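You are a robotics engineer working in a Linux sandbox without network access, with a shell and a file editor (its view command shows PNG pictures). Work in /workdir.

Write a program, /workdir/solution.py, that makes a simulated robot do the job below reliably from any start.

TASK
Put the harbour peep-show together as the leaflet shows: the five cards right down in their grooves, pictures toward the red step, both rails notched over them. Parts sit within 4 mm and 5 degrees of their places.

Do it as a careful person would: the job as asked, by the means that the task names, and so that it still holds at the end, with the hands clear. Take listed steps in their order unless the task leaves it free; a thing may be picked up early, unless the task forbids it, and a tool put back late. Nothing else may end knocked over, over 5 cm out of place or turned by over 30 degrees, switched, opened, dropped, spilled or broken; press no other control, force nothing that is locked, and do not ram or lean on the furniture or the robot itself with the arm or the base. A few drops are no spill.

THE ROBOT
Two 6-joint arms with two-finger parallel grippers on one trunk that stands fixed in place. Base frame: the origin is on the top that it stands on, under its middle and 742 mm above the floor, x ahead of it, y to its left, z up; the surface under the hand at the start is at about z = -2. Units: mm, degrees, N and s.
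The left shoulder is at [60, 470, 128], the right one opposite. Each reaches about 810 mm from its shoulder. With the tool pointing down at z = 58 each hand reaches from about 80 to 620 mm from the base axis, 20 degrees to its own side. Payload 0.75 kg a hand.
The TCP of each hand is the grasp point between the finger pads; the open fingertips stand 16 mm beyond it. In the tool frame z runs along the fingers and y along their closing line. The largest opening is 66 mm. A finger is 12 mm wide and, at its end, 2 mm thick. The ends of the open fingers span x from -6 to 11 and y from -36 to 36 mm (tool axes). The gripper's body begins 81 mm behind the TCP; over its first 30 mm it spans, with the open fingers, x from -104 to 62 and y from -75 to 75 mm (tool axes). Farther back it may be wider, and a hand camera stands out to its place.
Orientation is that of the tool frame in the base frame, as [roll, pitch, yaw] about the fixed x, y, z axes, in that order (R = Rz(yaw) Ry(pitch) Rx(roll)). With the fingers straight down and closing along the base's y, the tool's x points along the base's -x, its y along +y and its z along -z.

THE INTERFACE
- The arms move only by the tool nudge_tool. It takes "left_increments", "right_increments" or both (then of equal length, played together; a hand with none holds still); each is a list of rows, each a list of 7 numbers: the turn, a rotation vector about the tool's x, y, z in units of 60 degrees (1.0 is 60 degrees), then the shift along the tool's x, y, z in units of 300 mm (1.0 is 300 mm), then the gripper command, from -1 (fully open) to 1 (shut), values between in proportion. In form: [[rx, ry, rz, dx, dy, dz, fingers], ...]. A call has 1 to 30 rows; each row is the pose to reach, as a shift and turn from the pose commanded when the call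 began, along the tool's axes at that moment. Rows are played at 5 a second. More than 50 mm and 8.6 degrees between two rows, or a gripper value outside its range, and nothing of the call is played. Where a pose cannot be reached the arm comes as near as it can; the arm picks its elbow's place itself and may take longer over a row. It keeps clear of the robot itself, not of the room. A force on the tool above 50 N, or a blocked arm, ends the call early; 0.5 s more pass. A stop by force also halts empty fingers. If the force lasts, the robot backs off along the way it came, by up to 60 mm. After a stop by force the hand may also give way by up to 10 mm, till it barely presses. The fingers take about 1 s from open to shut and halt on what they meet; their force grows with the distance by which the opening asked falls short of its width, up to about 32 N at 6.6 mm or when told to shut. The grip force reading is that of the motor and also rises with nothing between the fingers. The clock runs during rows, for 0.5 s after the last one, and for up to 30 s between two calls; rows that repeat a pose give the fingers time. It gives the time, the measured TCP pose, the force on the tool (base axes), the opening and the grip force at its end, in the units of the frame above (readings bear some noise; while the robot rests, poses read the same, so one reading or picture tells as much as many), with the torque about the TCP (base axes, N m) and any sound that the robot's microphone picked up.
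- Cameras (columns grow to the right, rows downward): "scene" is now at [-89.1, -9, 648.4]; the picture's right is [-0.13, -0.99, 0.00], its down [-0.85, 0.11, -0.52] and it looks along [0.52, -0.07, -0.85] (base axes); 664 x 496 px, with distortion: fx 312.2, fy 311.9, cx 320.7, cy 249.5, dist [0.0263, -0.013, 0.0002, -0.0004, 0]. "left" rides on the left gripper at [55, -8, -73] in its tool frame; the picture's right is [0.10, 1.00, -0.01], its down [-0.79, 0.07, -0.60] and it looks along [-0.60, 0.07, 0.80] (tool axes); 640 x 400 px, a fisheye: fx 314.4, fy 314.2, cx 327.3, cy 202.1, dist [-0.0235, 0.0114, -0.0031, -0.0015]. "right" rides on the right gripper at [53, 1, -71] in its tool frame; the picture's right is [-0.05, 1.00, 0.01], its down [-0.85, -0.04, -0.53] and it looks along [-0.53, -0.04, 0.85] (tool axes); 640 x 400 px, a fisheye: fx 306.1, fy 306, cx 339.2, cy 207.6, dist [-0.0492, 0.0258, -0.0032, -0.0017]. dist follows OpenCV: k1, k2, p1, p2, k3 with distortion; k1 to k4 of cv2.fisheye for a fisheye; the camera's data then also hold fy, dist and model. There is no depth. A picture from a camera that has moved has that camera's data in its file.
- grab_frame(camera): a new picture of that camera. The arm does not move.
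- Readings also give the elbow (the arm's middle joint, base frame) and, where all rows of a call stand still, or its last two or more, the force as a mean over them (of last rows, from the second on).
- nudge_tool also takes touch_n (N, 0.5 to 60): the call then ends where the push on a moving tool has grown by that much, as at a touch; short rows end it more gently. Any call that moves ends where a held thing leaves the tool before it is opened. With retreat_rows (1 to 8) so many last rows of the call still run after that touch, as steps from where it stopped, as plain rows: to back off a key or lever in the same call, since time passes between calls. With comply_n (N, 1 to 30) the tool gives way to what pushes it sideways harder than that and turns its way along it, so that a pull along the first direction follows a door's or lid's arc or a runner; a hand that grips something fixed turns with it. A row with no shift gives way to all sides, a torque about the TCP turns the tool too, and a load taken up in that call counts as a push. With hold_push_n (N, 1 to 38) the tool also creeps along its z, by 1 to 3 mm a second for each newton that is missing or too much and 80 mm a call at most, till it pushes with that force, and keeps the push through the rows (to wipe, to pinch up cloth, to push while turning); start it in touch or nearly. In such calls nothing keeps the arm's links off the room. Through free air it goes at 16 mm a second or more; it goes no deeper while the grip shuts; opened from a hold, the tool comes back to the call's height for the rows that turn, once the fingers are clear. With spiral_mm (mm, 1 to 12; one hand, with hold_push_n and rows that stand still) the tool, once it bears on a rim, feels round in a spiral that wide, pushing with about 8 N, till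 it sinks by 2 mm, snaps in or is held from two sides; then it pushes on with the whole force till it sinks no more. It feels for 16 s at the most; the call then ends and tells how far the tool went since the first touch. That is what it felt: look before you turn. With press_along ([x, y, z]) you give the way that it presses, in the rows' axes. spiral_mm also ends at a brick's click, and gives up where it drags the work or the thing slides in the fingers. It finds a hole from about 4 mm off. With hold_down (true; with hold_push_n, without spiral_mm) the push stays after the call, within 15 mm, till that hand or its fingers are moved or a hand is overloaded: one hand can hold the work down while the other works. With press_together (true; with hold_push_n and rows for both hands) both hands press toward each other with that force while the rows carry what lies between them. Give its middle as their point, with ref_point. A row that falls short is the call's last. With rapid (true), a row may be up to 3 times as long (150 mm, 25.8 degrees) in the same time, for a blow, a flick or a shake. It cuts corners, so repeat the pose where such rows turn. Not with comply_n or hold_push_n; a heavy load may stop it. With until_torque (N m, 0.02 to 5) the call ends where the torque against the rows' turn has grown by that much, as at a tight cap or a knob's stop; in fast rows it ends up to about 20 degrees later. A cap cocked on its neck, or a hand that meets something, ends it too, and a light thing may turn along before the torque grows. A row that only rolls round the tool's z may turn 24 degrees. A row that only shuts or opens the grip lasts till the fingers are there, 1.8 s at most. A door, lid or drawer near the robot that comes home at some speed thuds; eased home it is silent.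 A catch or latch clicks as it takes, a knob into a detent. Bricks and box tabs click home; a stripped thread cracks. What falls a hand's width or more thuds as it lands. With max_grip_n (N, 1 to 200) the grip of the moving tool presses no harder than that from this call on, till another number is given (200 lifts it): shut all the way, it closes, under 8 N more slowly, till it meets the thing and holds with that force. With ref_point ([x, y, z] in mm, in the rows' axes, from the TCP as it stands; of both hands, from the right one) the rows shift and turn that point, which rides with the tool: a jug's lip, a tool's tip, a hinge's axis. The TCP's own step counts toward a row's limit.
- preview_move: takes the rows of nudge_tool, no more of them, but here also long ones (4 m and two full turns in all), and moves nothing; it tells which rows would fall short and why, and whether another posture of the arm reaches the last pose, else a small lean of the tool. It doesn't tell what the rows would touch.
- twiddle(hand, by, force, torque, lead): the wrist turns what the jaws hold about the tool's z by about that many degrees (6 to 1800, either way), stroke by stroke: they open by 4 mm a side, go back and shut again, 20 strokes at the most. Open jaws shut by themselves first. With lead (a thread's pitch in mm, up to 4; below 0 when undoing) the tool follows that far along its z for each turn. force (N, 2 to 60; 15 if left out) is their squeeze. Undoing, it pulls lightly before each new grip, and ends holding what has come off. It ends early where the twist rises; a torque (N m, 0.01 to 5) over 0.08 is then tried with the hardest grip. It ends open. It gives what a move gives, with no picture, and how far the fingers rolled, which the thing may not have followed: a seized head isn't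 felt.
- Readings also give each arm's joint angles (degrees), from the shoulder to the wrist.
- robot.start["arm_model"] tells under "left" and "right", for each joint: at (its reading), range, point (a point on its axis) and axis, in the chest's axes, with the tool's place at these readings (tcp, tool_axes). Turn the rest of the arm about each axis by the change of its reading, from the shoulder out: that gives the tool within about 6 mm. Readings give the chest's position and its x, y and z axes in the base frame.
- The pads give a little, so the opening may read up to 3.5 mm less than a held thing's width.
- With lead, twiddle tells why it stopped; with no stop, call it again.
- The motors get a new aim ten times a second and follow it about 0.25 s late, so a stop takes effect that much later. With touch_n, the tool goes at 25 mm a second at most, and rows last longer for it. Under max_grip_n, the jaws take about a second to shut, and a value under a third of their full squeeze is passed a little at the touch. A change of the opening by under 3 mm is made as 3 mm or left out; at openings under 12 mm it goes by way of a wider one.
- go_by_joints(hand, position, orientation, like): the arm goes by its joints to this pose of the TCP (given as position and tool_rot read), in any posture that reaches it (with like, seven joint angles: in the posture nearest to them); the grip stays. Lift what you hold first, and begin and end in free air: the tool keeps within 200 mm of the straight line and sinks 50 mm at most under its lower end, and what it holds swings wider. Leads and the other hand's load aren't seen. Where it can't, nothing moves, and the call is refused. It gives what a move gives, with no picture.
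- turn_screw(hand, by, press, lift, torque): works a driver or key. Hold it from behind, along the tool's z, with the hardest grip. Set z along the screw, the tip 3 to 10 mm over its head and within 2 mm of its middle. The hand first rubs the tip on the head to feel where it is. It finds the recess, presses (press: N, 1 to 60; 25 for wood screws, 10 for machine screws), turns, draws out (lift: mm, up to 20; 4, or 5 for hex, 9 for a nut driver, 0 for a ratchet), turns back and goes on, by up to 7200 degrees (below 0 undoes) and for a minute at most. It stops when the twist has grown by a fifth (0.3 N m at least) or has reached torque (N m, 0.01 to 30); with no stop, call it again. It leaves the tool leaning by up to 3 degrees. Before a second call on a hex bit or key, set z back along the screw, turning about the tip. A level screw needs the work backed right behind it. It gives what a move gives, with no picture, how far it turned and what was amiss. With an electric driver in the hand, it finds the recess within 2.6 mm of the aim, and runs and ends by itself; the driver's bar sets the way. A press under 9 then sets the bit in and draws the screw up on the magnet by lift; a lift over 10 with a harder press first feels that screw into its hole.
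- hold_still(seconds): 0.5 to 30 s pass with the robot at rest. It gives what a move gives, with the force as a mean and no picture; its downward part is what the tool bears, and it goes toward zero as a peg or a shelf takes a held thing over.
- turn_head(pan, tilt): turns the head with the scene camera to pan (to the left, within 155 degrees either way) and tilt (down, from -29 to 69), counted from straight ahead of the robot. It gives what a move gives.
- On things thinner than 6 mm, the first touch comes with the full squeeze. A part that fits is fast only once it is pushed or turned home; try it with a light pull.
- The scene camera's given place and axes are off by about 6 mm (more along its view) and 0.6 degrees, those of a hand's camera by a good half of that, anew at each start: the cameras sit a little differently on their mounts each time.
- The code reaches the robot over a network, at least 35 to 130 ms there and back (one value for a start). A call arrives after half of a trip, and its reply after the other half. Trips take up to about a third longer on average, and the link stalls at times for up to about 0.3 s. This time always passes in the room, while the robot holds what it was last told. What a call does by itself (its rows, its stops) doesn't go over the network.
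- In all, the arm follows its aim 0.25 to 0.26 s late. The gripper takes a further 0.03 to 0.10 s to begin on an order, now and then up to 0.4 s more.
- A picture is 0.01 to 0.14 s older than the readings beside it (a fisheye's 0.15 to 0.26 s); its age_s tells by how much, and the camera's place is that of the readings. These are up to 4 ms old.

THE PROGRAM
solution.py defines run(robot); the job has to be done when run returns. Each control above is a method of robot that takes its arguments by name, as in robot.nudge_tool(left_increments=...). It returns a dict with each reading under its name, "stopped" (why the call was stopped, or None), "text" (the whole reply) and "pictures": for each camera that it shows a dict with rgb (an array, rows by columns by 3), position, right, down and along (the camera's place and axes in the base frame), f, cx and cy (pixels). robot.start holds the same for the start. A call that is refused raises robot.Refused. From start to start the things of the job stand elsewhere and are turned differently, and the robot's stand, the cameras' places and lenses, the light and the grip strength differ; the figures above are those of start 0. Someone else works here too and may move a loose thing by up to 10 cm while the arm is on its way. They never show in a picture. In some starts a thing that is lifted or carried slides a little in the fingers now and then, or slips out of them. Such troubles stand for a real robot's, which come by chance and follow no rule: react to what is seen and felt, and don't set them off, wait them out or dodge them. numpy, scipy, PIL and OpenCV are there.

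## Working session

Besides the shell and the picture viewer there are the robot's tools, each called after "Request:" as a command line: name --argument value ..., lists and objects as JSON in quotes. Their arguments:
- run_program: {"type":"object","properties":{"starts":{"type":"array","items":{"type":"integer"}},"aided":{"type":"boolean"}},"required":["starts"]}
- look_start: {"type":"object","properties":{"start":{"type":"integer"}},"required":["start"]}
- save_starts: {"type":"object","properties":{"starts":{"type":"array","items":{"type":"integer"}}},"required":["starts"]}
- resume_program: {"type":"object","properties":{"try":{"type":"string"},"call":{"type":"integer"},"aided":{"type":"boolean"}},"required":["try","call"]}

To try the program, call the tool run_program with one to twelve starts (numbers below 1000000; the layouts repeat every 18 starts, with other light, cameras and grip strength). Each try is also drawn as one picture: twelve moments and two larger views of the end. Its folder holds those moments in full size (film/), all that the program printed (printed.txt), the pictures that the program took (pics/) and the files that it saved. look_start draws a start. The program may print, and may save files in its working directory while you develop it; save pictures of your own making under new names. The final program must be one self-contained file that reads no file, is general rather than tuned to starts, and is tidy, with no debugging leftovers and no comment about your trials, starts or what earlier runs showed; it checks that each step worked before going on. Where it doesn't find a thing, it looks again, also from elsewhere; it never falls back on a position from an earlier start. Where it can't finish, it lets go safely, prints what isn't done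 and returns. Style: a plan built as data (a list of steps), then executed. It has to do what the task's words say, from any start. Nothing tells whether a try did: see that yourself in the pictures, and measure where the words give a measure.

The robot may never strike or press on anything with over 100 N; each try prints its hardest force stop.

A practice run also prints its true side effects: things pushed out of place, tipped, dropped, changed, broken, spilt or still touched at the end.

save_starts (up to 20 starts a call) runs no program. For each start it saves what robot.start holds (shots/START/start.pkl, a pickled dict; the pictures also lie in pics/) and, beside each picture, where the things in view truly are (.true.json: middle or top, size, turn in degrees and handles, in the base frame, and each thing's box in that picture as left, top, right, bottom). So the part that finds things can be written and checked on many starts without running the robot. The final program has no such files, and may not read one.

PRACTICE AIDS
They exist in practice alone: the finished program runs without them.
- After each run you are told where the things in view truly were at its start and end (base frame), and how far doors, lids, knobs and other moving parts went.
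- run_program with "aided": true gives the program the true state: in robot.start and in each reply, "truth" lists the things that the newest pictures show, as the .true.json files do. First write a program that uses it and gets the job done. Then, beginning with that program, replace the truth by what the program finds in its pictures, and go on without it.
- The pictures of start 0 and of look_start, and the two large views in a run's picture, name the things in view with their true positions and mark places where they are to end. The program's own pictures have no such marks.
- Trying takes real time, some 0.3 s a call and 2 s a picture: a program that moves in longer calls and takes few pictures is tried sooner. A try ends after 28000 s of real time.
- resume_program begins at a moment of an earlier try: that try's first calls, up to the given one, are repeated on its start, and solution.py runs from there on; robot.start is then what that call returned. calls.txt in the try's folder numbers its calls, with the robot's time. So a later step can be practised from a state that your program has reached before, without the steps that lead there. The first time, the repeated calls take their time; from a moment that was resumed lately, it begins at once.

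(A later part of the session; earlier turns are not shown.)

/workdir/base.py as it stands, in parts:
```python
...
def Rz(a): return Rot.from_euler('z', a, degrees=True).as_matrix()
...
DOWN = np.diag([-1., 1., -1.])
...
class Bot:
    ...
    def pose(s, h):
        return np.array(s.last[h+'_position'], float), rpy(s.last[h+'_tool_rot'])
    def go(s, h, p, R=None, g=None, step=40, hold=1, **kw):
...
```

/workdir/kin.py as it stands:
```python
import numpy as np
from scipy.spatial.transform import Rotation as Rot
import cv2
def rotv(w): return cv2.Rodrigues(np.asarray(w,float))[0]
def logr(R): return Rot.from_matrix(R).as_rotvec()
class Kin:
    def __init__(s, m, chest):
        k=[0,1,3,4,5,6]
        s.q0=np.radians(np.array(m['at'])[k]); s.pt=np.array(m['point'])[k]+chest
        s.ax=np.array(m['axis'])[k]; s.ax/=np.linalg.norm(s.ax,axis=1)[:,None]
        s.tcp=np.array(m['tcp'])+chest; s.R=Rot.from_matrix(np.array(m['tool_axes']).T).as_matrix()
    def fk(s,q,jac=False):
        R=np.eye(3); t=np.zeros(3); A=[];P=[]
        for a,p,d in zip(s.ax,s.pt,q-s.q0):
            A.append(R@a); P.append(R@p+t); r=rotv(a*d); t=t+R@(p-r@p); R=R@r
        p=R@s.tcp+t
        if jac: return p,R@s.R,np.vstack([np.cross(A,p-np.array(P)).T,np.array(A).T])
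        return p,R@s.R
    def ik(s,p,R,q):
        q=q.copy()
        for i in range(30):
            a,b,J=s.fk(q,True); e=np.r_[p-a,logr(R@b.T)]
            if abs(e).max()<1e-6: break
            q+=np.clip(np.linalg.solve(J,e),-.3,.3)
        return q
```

```bash
cd /workdir; cat > k3.py <<'E'
import pickle,numpy as np
np.set_printoptions(precision=2,suppress=True,linewidth=200,floatmode='fixed',sign=' ')
for s in (0,3):
    D=pickle.load(open(f'runs/005_start{s}/fr.pkl','rb'))
    for h in ('right','left'):
        d=[x for x in D if x[0]==h]
        e=np.degrees([x[2]-x[3] for x in d]); t=np.array([x[4] for x in d]); q=np.degrees([x[3] for x in d]); dq=np.diff(q,axis=0,prepend=q[:1])
        if (s,h)==(0,'right'):
            for x,a,b in zip(d,e,dq): print('%4.1f'%x[1],'lead',a,'moved',b)
        f=np.array([np.polyfit(e[:,j],t[:,j],1) for j in range(6)])
        print(s,h,'kp Nm/deg',f[:,0],'zero',-f[:,1]/f[:,0],'noise deg',np.array([(t[:,j]-np.polyval(f[j],e[:,j])).std()/f[j,0] for j in range(6)]))
        for sg in (1,-1): print('  lead',sg,np.array([e[dq[:,j]*sg>.15,j].mean() for j in range(6)]),'sd',np.array([e[dq[:,j]*sg>.15,j].std() for j in range(6)]),'tau',np.array([t[dq[:,j]*sg>.15,j].mean() for j in range(6)]))
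        print('  read-ik',(np.array([x[5] for x in d])-q).mean(0),(np.array([x[5] for x in d])-q).std(0))
E
python3 k3.py
```

```text
 1.0 lead [ 0.03  0.61 -0.37  0.47 -0.01 -0.10] moved [ 0.00  0.00  0.00  0.00  0.00  0.00]
 2.0 lead [ 0.12  0.35  0.05  0.31 -0.25  0.10] moved [ 0.16  0.86 -0.83  0.41  0.49  0.10]
 3.0 lead [ 0.06  0.30  0.28  0.50 -0.34  0.18] moved [ 0.31  0.65 -0.62  0.06  0.33  0.22]
 4.0 lead [ 0.13  0.22  0.32  0.20 -0.33  0.25] moved [ 0.17  0.68 -0.44  0.56  0.24  0.23]
 5.0 lead [ 0.08  0.34  0.23  0.48 -0.22  0.35] moved [ 0.30  0.48 -0.31 -0.03  0.15  0.20]
 5.0 lead [ 0.08  0.34  0.23  0.48 -0.22  0.35] moved [ 0.00  0.00  0.00  0.00  0.00  0.00]
 5.5 lead [-0.05  0.65 -0.02  0.59 -0.05  0.24] moved [ 0.26 -0.01  0.05  0.01 -0.05  0.26]
 6.0 lead [-0.03  0.78 -0.26  0.71  0.06  0.27] moved [ 0.11  0.17  0.04  0.01  0.02  0.12]
 5.0 lead [-0.26  0.09  0.38  0.45 -0.57 -0.01] moved [-0.03  0.09 -0.24  0.01  0.37 -0.02]
 4.0 lead [-0.20 -0.47  0.73  0.18 -0.49  0.01] moved [-0.31 -0.04  0.05  0.02 -0.33 -0.32]
 3.0 lead [-0.20 -1.05  0.57  0.29 -0.27 -0.11] moved [-0.25 -0.02  0.55 -0.36 -0.47 -0.19]
 2.0 lead [-0.28 -1.71  0.55  0.26 -0.48 -0.32] moved [-0.17  0.06  0.43 -0.22 -0.04 -0.09]
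 1.0 lead [-0.15 -1.87  0.65  0.03 -0.43 -0.33] moved [-0.38 -0.44  0.29 -0.02 -0.30 -0.29]
 0.0 lead [-0.25 -1.79  0.63  0.16 -0.32 -0.04] moved [-0.15 -0.68  0.42 -0.39 -0.36 -0.59]
 0.0 lead [-0.25 -1.79  0.63  0.16 -0.32 -0.04] moved [ 0.00  0.00  0.00  0.00  0.00  0.00]
-0.5 lead [-0.16 -1.74  0.55  0.09 -0.38  0.02] moved [-0.21 -0.35  0.28 -0.05 -0.07 -0.22]
-1.0 lead [-0.17 -1.69  0.53  0.06 -0.37 -0.10] moved [-0.12 -0.35  0.22 -0.09 -0.14 -0.03]
-4.0 lead [-0.12 -1.70  0.52 -0.06 -0.25 -0.15] moved [-0.81 -1.79  1.22 -0.63 -0.87 -0.85]
-7.0 lead [-0.13 -1.42  0.06 -0.13  0.08 -0.40] moved [-0.73 -2.08  1.66 -0.68 -1.08 -0.65]
-7.0 lead [-0.13 -1.42  0.06 -0.13  0.08 -0.40] moved [ 0.00  0.00  0.00  0.00  0.00  0.00]
-3.0 lead [ 0.11  0.75 -0.80  0.27  0.44  0.12] moved [ 0.75  0.22 -0.75  0.60  0.63  0.68]
 1.0 lead [ 0.03  0.79 -0.68  0.34  0.39  0.19] moved [ 1.08  2.37 -1.72  0.93  1.06  1.13]
 5.0 lead [ 0.10  0.45 -0.23  0.26  0.14  0.45] moved [ 0.94  2.74 -2.05  1.09  1.25  0.94]
-5.0 lead [-0.01 -1.63  0.53 -0.00 -0.51  0.03] moved [-2.39 -3.93  3.24 -2.24 -1.85 -2.58]
 5.0 lead [ 0.06  0.73 -0.74  0.39  0.32  0.42] moved [ 2.43  3.65 -2.72  2.11  1.67  2.61]
-5.0 lead [-0.08 -1.49  0.31 -0.05 -0.34 -0.05] moved [-2.35 -3.79  2.95 -2.06 -1.84 -2.53]
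 0.0 lead [ 0.08  0.51 -0.21  0.18  0.01  0.39] moved [ 1.09  1.00 -1.48  1.02  0.90  1.06]
0 right kp Nm/deg [-0.88  0.43 -3.14 -0.17  2.46 -0.02] zero [-0.08 -0.90  0.18  0.10 -0.15 -0.05] noise deg [-0.23  1.00 -0.46 -0.67  0.52 -0.78]
  lead 1 [ 0.07  0.52  0.49  0.28 -0.02  0.29] sd [ 0.05  0.21  0.17  0.07  0.34  0.11] tau [-0.07  0.78 -2.03 -0.09  1.39 -0.01]
  lead -1 [-0.15 -1.66 -0.14  0.07 -0.32 -0.11] sd [ 0.07  0.14  0.44  0.15  0.17  0.15] tau [ 0.06 -0.28  2.14  0.07 -1.43  0.01]
  read-ik [-0.00 -0.03  0.02  0.00 -0.02 -0.00] [ 0.03  0.04  0.07  0.04  0.06  0.04]
0 left kp Nm/deg [ 0.82  0.67 -4.39 -0.59  4.64 -0.08] zero [-0.15 -0.73 -0.19  0.34 -0.02 -0.04] noise deg [ 0.30  0.56 -0.27 -0.15  0.30 -0.34]
  lead 1 [-0.03  0.66  0.20  0.56  0.09  0.03] sd [ 0.08  0.15  0.20  0.13  0.21  0.12] tau [ 0.11  0.94 -2.21 -0.16  1.87 -0.02]
  lead -1 [-0.24 -1.56 -0.61  0.19 -0.14 -0.11] sd [ 0.08  0.08  0.23  0.11  0.16  0.15] tau [ 0.01 -0.52  2.73  0.12 -1.49  0.02]
  read-ik [-0.01  0.00 -0.01 -0.00  0.01 -0.01] [ 0.03  0.05  0.07  0.04  0.07  0.05]
3 right kp Nm/deg [-0.90  0.61 -4.27 -0.23  4.45 -0.05] zero [-0.38 -1.03 -0.36  0.96  0.17 -0.16] noise deg [-0.26  0.68 -0.28 -0.43  0.28 -0.46]
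  lead 1 [-0.26  0.22  0.06  1.09  0.28 -0.12] sd [ 0.09  0.13  0.27  0.13  0.22  0.14] tau [-0.08  0.76 -2.39 -0.04  1.49 -0.01]
  lead -1 [-0.47 -1.81 -0.65  0.86  0.01 -0.42] sd [ 0.06  0.10  0.32  0.11  0.20  0.13] tau [ 0.16 -0.45  1.98  0.07 -1.78  0.01]
  read-ik [ 0.01  0.03 -0.01  0.00  0.00  0.01] [ 0.04  0.05  0.07  0.04  0.05  0.05]
3 left kp Nm/deg [ 0.50  0.43 -3.61 -0.54  3.95 -0.09] zero [-0.24 -0.47 -0.55  0.38  0.25 -0.18] noise deg [ 0.56  1.11 -0.27 -0.27  0.30 -0.28]
  lead 1 [-0.03  1.23 -0.08  0.55  0.56 -0.02] sd [ 0.04  0.15  0.22  0.10  0.24  0.13] tau [ 0.08  0.78 -2.11 -0.17  1.62 -0.02]
  lead -1 [-0.29 -1.30 -1.17  0.21  0.11 -0.21] sd [ 0.04  0.15  0.26  0.10  0.20  0.16] tau [-0.14 -0.15  2.30  0.12 -1.57  0.01]
  read-ik [ 0.02 -0.00 -0.01 -0.02  0.02  0.03] [ 0.03  0.06  0.07  0.04  0.06  0.04]
```

```bash
cd /workdir; cat > e4.py <<'E'
def run(robot):
    b = Bot(robot); rng=np.random.RandomState(1); out=[]
    b.cmd={h:b.pose(h) for h in b.grip}
    b.go('left', [250, 300, 280], DOWN); b.go('right', [250, -330, 280], DOWN)
    h,p,R='right',[270,-40,170],Rz(90)@DOWN
    K=Kin(robot.start['arm_model'][h],np.array([0,0,128.]))
    b.go(h,p,R)
    q=np.radians(np.array(b.last[h+'_joint angles'])[[0,1,3,4,5,6]]); q0=K.ik(*b.cmd[h],q)
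    def rec(tag):
        out.append((tag,b.cmd[h],b.pose(h),K.ik(*b.cmd[h],q),K.ik(*b.pose(h),q),b.last[h+'_wrist_force']))
    for j in (0,1,2,3,4):
        for u in [1,2,3,4,5,6,5,4,3,2,1,0,-1,-2,-3,-2,-1,0]:
            b.go(h,*K.fk(q0+np.eye(6)[j]*np.radians([.15,.5,.3,.2,.2][j])*u),hold=0); rec('j%d'%j)
    for step in (40,1):
        for u in [10,20,16,12,8,4,0,-4,-8,-12,-16,-20,-30,-40,-30,-20,0]:
            b.go(h,np.array(p)+[0,0,u],R,hold=0,step=step); rec('z%d'%step)
    pickle.dump(out,open('fr.pkl','wb'))
E
cat base.py kin.py e4.py | sed 's/^        print(h, p, .err.*$//' > solution.py
```

```text
(no output)
```

Request:
run_program --starts '[0]' --aided true

```text
start 0: the program ran to its end; ended at 127 s after 127 calls; force stops 0; side effects: none; picture: runs/006_start0/film.png
truly, at the start (base frame, mm): yellow sky card middle [402.0, -212.0, 65.0], turned -85.0 degrees; green hills card middle [175.0, 179.0, 56.0], turned -85.0 degrees; red houses card middle [363.0, 206.0, 59.0], turned -85.0 degrees; blue boat card middle [297.0, -212.0, 61.0], turned -85.0 degrees; purple curtain card middle [270.0, 171.0, 65.0], turned -85.0 degrees; notched rail middle [248.0, -230.0, 24.0], turned -19.0 degrees; notched rail middle [142.0, -235.0, 22.0], turned -117.0 degrees; grooved stage middle [231.0, -23.0, 34.0], turned -85.0 degrees; peep-show board middle [289.0, -18.0, 16.0], turned -85.0 degrees; peep-show leaflet middle [558.0, 6.0, 131.0], turned -87.0 degrees; sap green pigment jar middle [735.0, 184.0, 190.0], turned 107.0 degrees; round brush middle [753.0, -101.0, 246.0], turned 48.0 degrees; round brush middle [758.0, -48.0, 238.0], turned 48.0 degrees
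truly, at the end (base frame, mm): yellow sky card middle [402.0, -212.0, 65.0], turned -85.0 degrees; green hills card middle [175.0, 179.0, 56.0], turned -85.0 degrees; red houses card middle [363.0, 206.0, 59.0], turned -85.0 degrees; blue boat card middle [297.0, -212.0, 61.0], turned -85.0 degrees; purple curtain card middle [270.0, 171.0, 65.0], turned -85.0 degrees; notched rail middle [248.0, -230.0, 24.0], turned -19.0 degrees; notched rail middle [142.0, -235.0, 22.0], turned -117.0 degrees; grooved stage middle [231.0, -23.0, 34.0], turned -85.0 degrees; peep-show board middle [289.0, -18.0, 16.0], turned -85.0 degrees; peep-show leaflet middle [558.0, 6.0, 131.0], turned -87.0 degrees
```

```bash
cd /workdir; cat > k4.py <<'E'
from base import *
D=pickle.load(open('runs/006_start0/fr.pkl','rb'))
f=lambda v,n=2:' '.join('%*.*f'%(n+3,n,x) for x in v)
for a,d in zip(D[:1]+D,D):
    if d[0] in ('j3',): continue
    print(d[0],f(np.degrees(d[3]-d[4])),'|',f(np.degrees(d[4]-a[4])[:5],1),'|',f(d[2][0]-d[1][0],1) if d[0][0]=='z' else '',f(d[5],0))
E
python3 k4.py
```

```text
j0  0.16  0.62 -0.32  0.05  0.06 -0.09 |  0.0  0.0  0.0  0.0  0.0 |   -2  -5  -2
j0  0.19  0.48 -0.08  0.05 -0.05 -0.11 |  0.1  0.1 -0.2 -0.0  0.1 |   -3  -6  -2
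j0  0.23  0.46 -0.04  0.05 -0.06 -0.12 |  0.1  0.0 -0.0 -0.0  0.0 |   -3  -6  -2
j0  0.06  0.44  0.04  0.14 -0.08 -0.14 |  0.3  0.0 -0.1 -0.1  0.0 |   -2  -3   1
j0  0.16  0.44  0.02  0.14 -0.06 -0.09 |  0.1  0.0  0.0  0.0 -0.0 |   -1  -2  -0
j0  0.11  0.47 -0.01  0.14 -0.06 -0.10 |  0.2 -0.0  0.0 -0.0 -0.0 |   -1  -1   2
j0 -0.06  0.46  0.01  0.14 -0.07 -0.11 |  0.0  0.0 -0.0 -0.0  0.0 |    0  -0   1
j0 -0.14  0.46 -0.01  0.19  0.08 -0.14 | -0.1  0.0  0.0 -0.0 -0.2 |    0   2   2
j0 -0.17  0.49 -0.03  0.18  0.08 -0.03 | -0.1 -0.0  0.0  0.0  0.0 |    0   0   1
j0 -0.21  0.46  0.03  0.18  0.05  0.08 | -0.1  0.0 -0.1  0.0  0.0 |    0   1   1
j0 -0.26  0.50 -0.06  0.41  0.09 -0.02 | -0.1 -0.0  0.1 -0.2 -0.0 |   -2  -3  -1
j0 -0.33  0.48  0.00  0.45 -0.04 -0.04 | -0.1  0.0 -0.1 -0.0  0.1 |   -2  -5  -1
j0 -0.36  0.49 -0.02  0.45 -0.03 -0.02 | -0.1 -0.0  0.0  0.0 -0.0 |   -1  -1   1
j0 -0.16  0.47 -0.02  0.27  0.13 -0.07 | -0.3  0.0  0.0  0.2 -0.2 |    1   2   2
j0 -0.17  0.46 -0.01  0.27  0.13 -0.03 | -0.1  0.0 -0.0  0.0  0.0 |   -1  -2   0
j0 -0.02  0.51 -0.18  0.27  0.25 -0.03 |  0.0 -0.0  0.2 -0.0 -0.1 |    2   1   3
j0  0.13  0.51 -0.18  0.27  0.25 -0.03 |  0.0  0.0  0.0  0.0  0.0 |   -1  -0   1
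j0  0.08  0.47 -0.06  0.27 -0.05 -0.13 |  0.2  0.0 -0.1  0.0  0.3 |   -1  -4  -2
j1  0.09  0.95 -0.26  0.27  0.39 -0.11 | -0.0  0.0  0.2 -0.0 -0.4 |    1   0   2
j1  0.06  0.71 -0.21  0.22  0.27 -0.05 |  0.0  0.7 -0.1  0.1  0.1 |   -0  -1   0
j1  0.03  0.66 -0.17  0.26  0.25 -0.08 |  0.0  0.6 -0.0 -0.0  0.0 |   -2  -4  -0
j1  0.06  0.84 -0.21  0.21  0.25 -0.05 | -0.0  0.3  0.0  0.0 -0.0 |   -1  -2   0
j1  0.06  0.72 -0.18  0.25  0.08 -0.06 |  0.0  0.6 -0.0 -0.0  0.2 |   -1  -2   0
j1  0.05  0.53 -0.24  0.29  0.07 -0.08 |  0.0  0.7  0.1 -0.0  0.0 |   -4  -6  -2
j1  0.05 -0.03 -0.04  0.33 -0.17 -0.08 |  0.0  0.1 -0.2 -0.0  0.2 |   -2  -5  -3
j1 -0.01 -0.54  0.03  0.33 -0.22 -0.04 |  0.1  0.0 -0.1 -0.0  0.0 |    0  -0   0
j1 -0.04 -0.94 -0.05  0.33 -0.24 -0.07 |  0.0 -0.1  0.1  0.0  0.0 |   -1  -2  -2
j1 -0.01 -1.48  0.06  0.16  0.06 -0.03 | -0.0  0.0 -0.1  0.2 -0.3 |    4   7   2
j1 -0.03 -1.57 -0.02  0.16 -0.06 -0.05 |  0.0 -0.4  0.1 -0.0  0.1 |    4   6   0
j1 -0.00 -1.92  0.19  0.16 -0.20 -0.02 | -0.0 -0.2 -0.2 -0.0  0.1 |    0   1  -3
j1 -0.03 -1.81  0.22  0.17 -0.16 -0.03 |  0.0 -0.6 -0.0 -0.0 -0.0 |    2   5  -2
j1 -0.03 -1.87  0.24  0.17 -0.18 -0.03 |  0.0 -0.4 -0.0 -0.0  0.0 |    2   4  -0
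j1 -0.05 -1.98  0.25  0.22 -0.22 -0.06 |  0.0 -0.4 -0.0 -0.0  0.0 |    1   2  -1
j1 -0.02 -1.36  0.25  0.22 -0.12 -0.02 | -0.0 -0.1  0.0 -0.0 -0.1 |    3   6   1
j1 -0.01 -0.84  0.14  0.22 -0.03 -0.02 | -0.0 -0.0  0.1 -0.0 -0.1 |    3   6   2
j1 -0.04 -0.36 -0.06  0.27  0.10 -0.05 |  0.0  0.0  0.2 -0.0 -0.1 |    2   2  -0
j2 -0.02 -0.37  0.17  0.31 -0.14 -0.03 | -0.0  0.0  0.1 -0.0  0.2 |    0  -1  -0
j2  0.00 -0.35  0.13  0.31 -0.03 -0.00 | -0.0 -0.0  0.3  0.0 -0.1 |    2   5   2
j2 -0.07 -0.44  0.41  0.39 -0.10 -0.08 |  0.1  0.1  0.0 -0.1  0.1 |    0  -1  -0
j2 -0.08 -0.37  0.51  0.26 -0.14 -0.09 |  0.0 -0.1  0.2  0.1  0.0 |    1   0  -0
j2 -0.09 -0.35  0.48  0.25 -0.07 -0.10 |  0.0 -0.0  0.3  0.0 -0.1 |    2   4   2
j2 -0.06 -0.39  0.62  0.34 -0.04 -0.07 | -0.0  0.0  0.2 -0.1 -0.0 |    1   3   1
j2 -0.07 -0.44  0.20  0.34 -0.09 -0.09 |  0.0  0.0  0.1  0.0  0.1 |    0   2   1
j2 -0.09 -0.41  0.09  0.34 -0.32 -0.11 |  0.0 -0.0 -0.2  0.0  0.2 |   -1  -4  -2
j2 -0.06 -0.35 -0.20  0.30 -0.07 -0.07 | -0.0 -0.1 -0.0  0.0 -0.2 |    0   1   0
j2 -0.08 -0.39 -0.34  0.34 -0.06 -0.09 |  0.0  0.0 -0.2 -0.0 -0.0 |   -2  -3  -2
j2 -0.09 -0.40 -0.28  0.30 -0.10 -0.10 |  0.0  0.0 -0.4  0.0  0.0 |   -2  -4  -2
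j2 -0.08 -0.37 -0.12  0.31 -0.14 -0.08 | -0.0 -0.0 -0.5 -0.0  0.0 |   -2  -5  -2
j2 -0.07 -0.44 -0.14  0.31 -0.13 -0.08 | -0.0  0.1 -0.3 -0.0 -0.0 |   -1  -2  -2
j2 -0.07 -0.36 -0.18  0.31 -0.02 -0.08 | -0.0 -0.1 -0.3 -0.0 -0.1 |   -2  -5  -3
j2 -0.06 -0.35 -0.34  0.27 -0.08 -0.06 | -0.0 -0.0 -0.1  0.0  0.1 |   -1  -2  -2
j2 -0.06 -0.37 -0.00  0.27 -0.09 -0.07 |  0.0  0.0 -0.0 -0.0  0.0 |   -1  -3  -2
j2 -0.07 -0.40  0.24  0.27 -0.01 -0.07 |  0.0  0.0  0.1 -0.0 -0.1 |    1   5   2
j2 -0.11 -0.39  0.29  0.45  0.09 -0.12 |  0.0 -0.0  0.2 -0.2 -0.1 |    1   3   0
j4 -0.10 -0.41 -0.11  0.26  0.18 -0.11 |  0.0  0.0 -0.1  0.3  0.2 |   -1  -0  -1
j4 -0.07 -0.43 -0.07  0.17  0.32 -0.08 | -0.0  0.0 -0.0  0.1  0.1 |    2   1   0
j4 -0.07 -0.41 -0.10  0.26  0.12 -0.08 | -0.0 -0.0  0.0 -0.1  0.4 |   -0  -2  -2
j4 -0.07 -0.39 -0.13  0.26  0.33 -0.07 | -0.0 -0.0  0.0 -0.0 -0.0 |    1   1   0
j4 -0.07 -0.44  0.11  0.39 -0.15 -0.08 |  0.0  0.0 -0.2 -0.1  0.7 |   -2  -4  -3
j4 -0.07 -0.38  0.03  0.39  0.08 -0.08 |  0.0 -0.1  0.1  0.0 -0.0 |    0  -2  -2
j4 -0.07 -0.38  0.03  0.39 -0.12 -0.08 |  0.0  0.0  0.0  0.0  0.0 |   -2  -4  -3
j4 -0.08 -0.39  0.04  0.34 -0.02 -0.09 |  0.0  0.0 -0.0  0.0 -0.3 |    1   3   1
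j4 -0.08 -0.39  0.04  0.34 -0.22 -0.09 |  0.0  0.0  0.0  0.0  0.0 |   -2  -3  -2
j4 -0.10 -0.34 -0.03  0.39 -0.04 -0.10 |  0.0 -0.0  0.1 -0.0 -0.4 |    1   2   1
j4 -0.10 -0.36  0.00  0.39 -0.25 -0.11 |  0.0  0.0 -0.0  0.0  0.0 |    1   3   0
j4 -0.10 -0.37 -0.02  0.40 -0.19 -0.10 | -0.0  0.0  0.0 -0.0 -0.3 |    1   1   1
j4 -0.08 -0.35 -0.06  0.35 -0.29 -0.09 | -0.0 -0.0  0.0  0.0 -0.1 |   -2  -4  -3
j4 -0.08 -0.39  0.04  0.35 -0.31 -0.09 |  0.0  0.0 -0.1 -0.0 -0.2 |   -1  -2  -2
j4 -0.10 -0.38  0.03  0.36 -0.30 -0.11 |  0.0 -0.0  0.0 -0.0 -0.2 |    1   1   1
j4 -0.10 -0.40  0.07  0.36 -0.11 -0.11 |  0.0  0.0 -0.0  0.0  0.0 |    2   1  -0
j4 -0.10 -0.40  0.07  0.36  0.09 -0.11 |  0.0  0.0  0.0  0.0  0.0 |    2   2  -0
j4 -0.10 -0.40  0.07  0.36  0.29 -0.11 |  0.0  0.0  0.0  0.0  0.0 |    2   4   2
z40 -0.10 -0.33 -0.64  0.35  0.47 -0.10 |  0.0 -0.1 -1.2  0.0  1.7 |  0.2 -0.4 -6.1  -2  -4  -2
z40 -0.09 -0.34 -0.43  0.35  0.28 -0.08 | -0.0  0.1 -2.2 -0.0  2.1 |  0.4 -0.3 -5.1  -2  -4  -3
z40 -0.09 -0.40  0.42  0.31 -0.21 -0.07 | -0.0  0.0 -0.0  0.0 -0.3 |  0.8  0.8 -1.1   2   4   2
z40 -0.09 -0.40  0.44  0.31 -0.23 -0.08 |  0.0 -0.0  0.8  0.0 -0.8 |  0.8  0.8 -1.0   2   4   2
z40 -0.10 -0.44  0.43  0.31 -0.18 -0.09 |  0.0  0.0  0.8  0.0 -0.8 |  0.8  1.0 -1.4   2   4   2
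z40 -0.07 -0.33  0.26  0.31 -0.11 -0.07 | -0.0 -0.1  0.9 -0.0 -0.8 |  0.8  0.5 -1.4   2   3   2
z40 -0.09 -0.34  0.30  0.31 -0.14 -0.09 |  0.0  0.0  0.7  0.0 -0.7 |  0.7  0.6 -1.3   2   4   2
z40 -0.10 -0.33  0.32  0.31 -0.17 -0.11 |  0.0  0.0  0.7 -0.0 -0.7 |  0.6  0.6 -1.1   2   5   2
z40 -0.10 -0.33 -0.05  0.31 -0.03 -0.11 |  0.0  0.0  1.1  0.0 -0.9 |  0.2 -0.2 -3.0   2   5   2
z40 -0.10 -0.27  0.11  0.36 -0.11 -0.13 |  0.0 -0.0  0.5 -0.0 -0.7 |  0.4  0.0 -1.7   2   3   2
z40 -0.09 -0.23  0.30  0.31 -0.25 -0.11 | -0.0  0.0  0.5  0.0 -0.6 |  0.5  0.2 -0.4   1   2   2
z40 -0.08 -0.14  0.21  0.36 -0.12 -0.11 | -0.0 -0.0  0.7 -0.0 -0.9 |  0.7  0.2 -0.1   1   2   2
z40 -0.10  0.10  0.53  0.36 -0.23 -0.04 |  0.0 -0.0  1.2 -0.0 -1.7 |  1.0  1.0  3.6   0   3   2
z40 -0.06  0.37  0.47  0.32 -0.12 -0.01 | -0.0  0.0  1.5  0.0 -1.9 |  1.2  1.1  5.5   0   1   2
z40 -0.09  0.11 -0.43  0.36  0.27 -0.03 |  0.0 -0.0 -0.6 -0.0  1.4 |  0.1 -1.0 -1.3  -2  -5  -2
z40 -0.07 -0.12 -0.46  0.27  0.26 -0.10 | -0.0  0.0 -1.5  0.1  1.8 | -0.1 -0.9 -3.4  -1  -3  -3
z40 -0.09 -0.42 -0.21  0.35  0.13 -0.10 |  0.0  0.1 -3.7 -0.1  3.8 |  0.4 -0.2 -4.6  -2  -4  -3
z1 -0.07 -0.40 -0.53  0.31  0.30 -0.07 | -0.0 -0.0 -1.6  0.0  1.7 |  0.2 -0.6 -6.1  -1  -3  -2
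z1 -0.10 -0.27 -0.63  0.35  0.41 -0.09 |  0.0 -0.1 -1.9 -0.0  1.8 |  0.2 -0.5 -5.6  -2  -1  -2
z1 -0.11 -0.33  0.20  0.35 -0.14 -0.10 |  0.0  0.0 -0.0 -0.0 -0.2 |  0.5  0.3 -1.7   1   3   2
z1 -0.05 -0.34  0.45  0.27 -0.20 -0.04 | -0.1 -0.0  0.5  0.1 -0.7 |  1.0  0.8 -0.5   2   3   3
z1 -0.13 -0.39  0.23  0.35 -0.11 -0.12 |  0.1  0.0  1.0 -0.1 -0.9 |  0.5  0.6 -2.1   2   5   1
z1 -0.09 -0.40  0.38  0.35 -0.25 -0.09 | -0.0  0.0  0.6 -0.0 -0.6 |  0.8  0.5 -1.4   2   4   2
z1 -0.08 -0.37  0.22  0.35 -0.13 -0.08 | -0.0 -0.0  0.9 -0.0 -0.9 |  0.8  0.3 -1.9   2   4   3
z1 -0.09 -0.34  0.41  0.31 -0.25 -0.10 |  0.0 -0.0  0.5  0.0 -0.6 |  0.7  0.6 -0.7   2   4   2
z1 -0.10 -0.34  0.37  0.35 -0.30 -0.11 |  0.0  0.0  0.7 -0.0 -0.7 |  0.6  0.3 -0.9   2   4   2
z1 -0.07 -0.24  0.49  0.31 -0.22 -0.09 | -0.0 -0.1  0.6  0.0 -0.8 |  1.0  0.9  0.6   2   3   2
z1 -0.09 -0.24  0.20  0.31 -0.14 -0.11 |  0.0  0.1  1.0  0.0 -0.8 |  0.5  0.2 -1.0   2   4   1
z1 -0.05 -0.15  0.49  0.27 -0.21 -0.07 | -0.0 -0.0  0.4  0.0 -0.7 |  1.0  0.9  1.3   1   4   2
z1 -0.10  0.07  0.17  0.36 -0.07 -0.04 |  0.0 -0.0  1.9 -0.1 -1.9 |  0.6  0.2  1.5   1   3   2
z1 -0.08  0.30  0.46  0.32 -0.27 -0.03 | -0.0  0.1  1.2  0.0 -1.6 |  0.8  0.7  4.9   1   2   3
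z1 -0.10  0.05 -0.37  0.36  0.27 -0.05 |  0.0 -0.0 -0.6 -0.0  1.2 |  0.1 -0.7 -1.5  -2  -5  -2
z1 -0.09 -0.18 -0.43  0.31  0.20 -0.02 | -0.0  0.0 -1.5  0.0  1.9 | -0.1 -1.0 -3.7  -1  -5  -3
z1 -0.10 -0.38 -0.62  0.35  0.28 -0.11 |  0.0 -0.0 -3.2 -0.0  3.6 | -0.1 -1.1 -6.4  -1  -4  -3
```

```bash
cd /workdir && ls -la . src v runs && cat src/a_geometry.py
```

```text
.:
total 156
drwxr-xr-x  8 agent agent 4096 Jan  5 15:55 .
drwxr-xr-x 22 root  root  4096 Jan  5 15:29 ..
-rw-r--r--  1 agent agent 1909 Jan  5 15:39 base.py
-rw-r--r--  1 agent agent  873 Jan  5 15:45 boards.pkl
-rw-r--r--  1 agent agent 1010 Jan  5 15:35 e1.py
-rw-r--r--  1 agent agent 2305 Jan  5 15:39 e2.py
-rw-r--r--  1 agent agent  988 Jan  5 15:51 e3.py
-rw-r--r--  1 agent agent  929 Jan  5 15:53 e4.py
-rw-r--r--  1 agent agent  650 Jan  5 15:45 f1.py
-rw-r--r--  1 agent agent 1987 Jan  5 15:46 f2.py
-rw-r--r--  1 agent agent 2326 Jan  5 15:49 f3.py
-rw-r--r--  1 agent agent 2884 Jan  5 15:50 g1.py
-rw-r--r--  1 agent agent  623 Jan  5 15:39 geo.py
-rw-r--r--  1 agent agent  823 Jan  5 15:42 k1.py
-rw-r--r--  1 agent agent 1350 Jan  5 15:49 k2.py
-rw-r--r--  1 agent agent 1056 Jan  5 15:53 k3.py
-rw-r--r--  1 agent agent  319 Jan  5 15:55 k4.py
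-rw-r--r--  1 agent agent 1076 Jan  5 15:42 kin.py
-rw-r--r--  1 agent agent  717 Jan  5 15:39 lf.py
-rw-r--r--  1 agent agent 7176 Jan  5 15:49 mdl.py
-rw-r--r--  1 agent agent  938 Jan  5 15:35 mont.py
-rw-r--r--  1 agent agent 1665 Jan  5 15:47 params.pkl
-rw-r--r--  1 agent agent 1716 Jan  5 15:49 params3.pkl
drwxr-xr-x  2 agent agent 4096 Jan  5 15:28 pics
-rw-r--r--  1 agent agent 8060 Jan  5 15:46 poses.pkl
-rw-r--r--  1 agent agent 8060 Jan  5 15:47 poses2.pkl
-rw-r--r--  1 agent agent 8060 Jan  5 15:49 poses3.pkl
drwxr-xr-x  8 agent agent 4096 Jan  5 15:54 runs
drwxr-xr-x 22 agent agent 4096 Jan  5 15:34 shots
-rw-r--r--  1 agent agent  839 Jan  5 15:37 show.py
-rw-r--r--  1 agent agent 3789 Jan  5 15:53 solution.py
drwxr-xr-x  2 agent agent 4096 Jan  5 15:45 src
drwxr-xr-x  3 agent agent 4096 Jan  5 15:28 start0
-rw-r--r--  1 agent agent 2084 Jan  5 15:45 t1.py
drwxr-xr-x  2 agent agent 4096 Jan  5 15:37 v

runs:
total 32
drwxr-xr-x 8 agent agent 4096 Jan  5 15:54 .
drwxr-xr-x 8 agent agent 4096 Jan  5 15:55 ..
drwxr-xr-x 3 agent agent 4096 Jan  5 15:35 002_start1
drwxr-xr-x 4 agent agent 4096 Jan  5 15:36 003_start0
drwxr-xr-x 4 agent agent 4096 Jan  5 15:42 004_start0
drwxr-xr-x 4 agent agent 4096 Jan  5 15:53 005_start0
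drwxr-xr-x 4 agent agent 4096 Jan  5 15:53 005_start3
drwxr-xr-x 4 agent agent 4096 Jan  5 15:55 006_start0

src:
total 16
drwxr-xr-x 2 agent agent 4096 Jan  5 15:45 .
drwxr-xr-x 8 agent agent 4096 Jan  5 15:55 ..
-rw-r--r-- 1 agent agent 6697 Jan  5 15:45 a_geometry.py

v:
total 11416
drwxr-xr-x 2 agent agent    4096 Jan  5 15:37 .
drwxr-xr-x 8 agent agent    4096 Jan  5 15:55 ..
-rw-r--r-- 1 agent agent 1681070 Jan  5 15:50 a.png
-rw-r--r-- 1 agent agent 3336086 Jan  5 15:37 b.png
-rw-r--r-- 1 agent agent 3249431 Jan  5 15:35 m0.png
-rw-r--r-- 1 agent agent 3407855 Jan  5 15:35 m1.png
import cv2
import numpy as np
from scipy.spatial import ConvexHull
from scipy.spatial.transform import Rotation


# ---------------------------------------------------------------- poses

def frame(shift=(0, 0, 0), rotation=None):
    """A pose as a 4 x 4 matrix."""
    pose = np.eye(4)
    pose[:3, 3] = shift
    if rotation is not None:
        pose[:3, :3] = rotation
    return pose


def rotation_of(vector):
    return cv2.Rodrigues(np.asarray(vector, float))[0]


def vector_of(pose):
    return Rotation.from_matrix(pose[:3, :3]).as_rotvec()


def turn(axis, degrees):
    return frame(rotation=rotation_of(np.eye(3)["xyz".index(axis)] * np.radians(degrees)))


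def inverse(pose):
    return frame(-pose[:3, :3].T @ pose[:3, 3], pose[:3, :3].T)


def carry(pose, points):
    return np.asarray(points, float) @ pose[:3, :3].T + pose[:3, 3]


def between(a, b, share):
    turned = rotation_of(share * vector_of(inverse(a) @ b))
    return frame(a[:3, 3] + share * (b[:3, 3] - a[:3, 3]), a[:3, :3] @ turned)


def apart(a, b):
    """Millimetres and degrees between two poses."""
    step = inverse(a) @ b
    return np.linalg.norm(step[:3, 3]), np.degrees(np.linalg.norm(vector_of(step)))


def unit(vectors):
    return vectors / (np.linalg.norm(vectors, axis=-1, keepdims=True) + 1e-9)


# ---------------------------------------------------------------- solids

def box(x, y, z):
    return [(a, b, c) for a in x for b in y for c in z]


def bevelled(x, y, z, dx=0.0, dy=0.0, dz=3.0):
    """A box whose end at z[1] is narrowed by chamfers."""
    shoulder = z[1] - np.copysign(dz, z[1] - z[0])
    x, y = sorted(x), sorted(y)
    return box(x, y, (z[0], shoulder)) + box((x[0] + dx, x[1] - dx), (y[0] + dy, y[1] - dy), z[1:])


class Shape:
    """Convex solids, each with a material, and points spread along their edges."""

    def __init__(self, solids, spacing=3.0):
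        self.materials = np.array([MATERIALS.index(material) for _, material in solids])
        self.corners = np.vstack([corners for corners, _ in solids])
        self.solids, points, tangents, owners = [], [], [], []
        for index, (corners, _) in enumerate(solids):
            corners = np.unique(np.array(corners, float), axis=0)
            planes = np.unique(ConvexHull(corners).equations.round(6), axis=0)
            self.solids.append((planes, corners))
            on = (abs(corners @ planes[:, :3].T + planes[:, 3]) < 1e-2).astype(int)
            for i, j in zip(*np.nonzero(np.triu(on @ on.T >= 2, 1))):
                edge = corners[j] - corners[i]
                count = int(np.clip(np.linalg.norm(edge) // spacing, 1, 50))
                points.append(corners[i] + edge * (np.arange(count)[:, None] + 0.5) / count)
                tangents.append(np.tile(unit(edge), (count, 1)))
                owners.append(np.full(count, index))
        self.edges = np.repeat(np.arange(len(points)), [len(p) for p in points])
        self.points, self.tangents, self.owners = np.vstack(points), np.vstack(tangents), np.hstack(owners)

    def cast(self, eye, rays):
        """Distance, material and normal of what each ray meets first."""
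        depth = np.full(len(rays), np.inf)
        material = np.zeros(len(rays), int)
        normal = np.zeros((len(rays), 3))
        for (planes, corners), kind in zip(self.solids, self.materials):
            sights = unit(corners - eye)
            middle = unit(sights.mean(0))
            cone = (sights @ middle).min()
            near = np.nonzero(rays @ middle >= (cone if cone > 0 else -1))[0]
            slope = rays[near] @ planes[:, :3].T + 1e-12
            reach = -(planes[:, :3] @ eye + planes[:, 3]) / slope
            entries = np.where(slope < 0, reach, -np.inf)
            entry, leave = entries.max(1), np.where(slope > 0, reach, np.inf).min(1)
            hit = (entry < leave) & (entry > 0) & (entry < depth[near])
            depth[near[hit]], material[near[hit]] = entry[hit], kind
            normal[near[hit]] = planes[entries[hit].argmax(1), :3]
        return depth, material, normal


# ---------------------------------------------------------------- pictures

class Picture:
    """One picture with its lens; points and rays are in the camera's own axes."""

    def __init__(self, data):
        self.rgb = cv2.GaussianBlur(np.asarray(data["rgb"], np.float32), (0, 0), 0.6)
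        axes = np.array([data["right"], data["down"], data["along"]]).T
        self.pose = frame(data["position"], Rotation.from_matrix(axes).as_matrix())
        self.focal = np.array([data["f"], data.get("fy", data["f"])])
        self.centre = np.array([data["cx"], data["cy"]])
        self.dist = np.r_[data.get("dist", ()), np.zeros(5)]
        self.fisheye = data.get("model") == "fisheye"
        self.size = np.array(self.rgb.shape[1::-1])

    def project(self, points):
        x, y, z = np.moveaxis(points, -1, 0)
        k = self.dist
        if self.fisheye:
            radius = np.hypot(x, y) + 1e-9
            angle = np.minimum(np.arctan2(radius, z), 1.5)
            gain = angle * np.polyval([k[3], k[2], k[1], k[0], 1], angle ** 2) / radius
            u, v = x * gain, y * gain
        else:
            z = np.maximum(z, 0.55 * np.hypot(x, y) + 1e-9)
            x, y = x / z, y / z
            r2 = x * x + y * y
            gain = np.polyval([k[4], k[1], k[0], 1], r2)
            u = x * gain + 2 * k[2] * x * y + k[3] * (r2 + 2 * x * x)
            v = y * gain + k[2] * (r2 + 2 * y * y) + 2 * k[3] * x * y
        return np.stack([u, v], -1) * self.focal + self.centre

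    def rays(self, pixels):
        aim = (np.asarray(pixels, float) - self.centre) / self.focal
        flat = aim.copy()
        for _ in range(6):
            radius = np.linalg.norm(flat, axis=-1, keepdims=True) + 1e-9
            angle = radius if self.fisheye else np.arctan(radius)
            rays = np.concatenate([flat * np.sin(angle) / radius, np.cos(angle)], -1)
            flat += aim - (self.project(rays) - self.centre) / self.focal
        return rays

    def shows(self, pixels, margin=3):
        inside = ((pixels > margin) & (pixels < self.size - 1 - margin)).all(-1)
        return inside & (np.linalg.norm((pixels - self.centre) / self.focal, axis=-1) < (0.98 if self.fisheye else 1.5))

    def colours(self, pixels, image=None):
        image = self.rgb if image is None else image
        flat = np.asarray(pixels, np.float32).reshape(-1, 2)
        grid = np.resize(flat, (len(flat) // 1024 + 1, 1024, 2))
        values = cv2.remap(image, grid, None, cv2.INTER_LINEAR, borderMode=cv2.BORDER_REPLICATE)
        return values.reshape(-1, *image.shape[2:])[:len(flat)].reshape(*np.shape(pixels)[:-1], *image.shape[2:])
```

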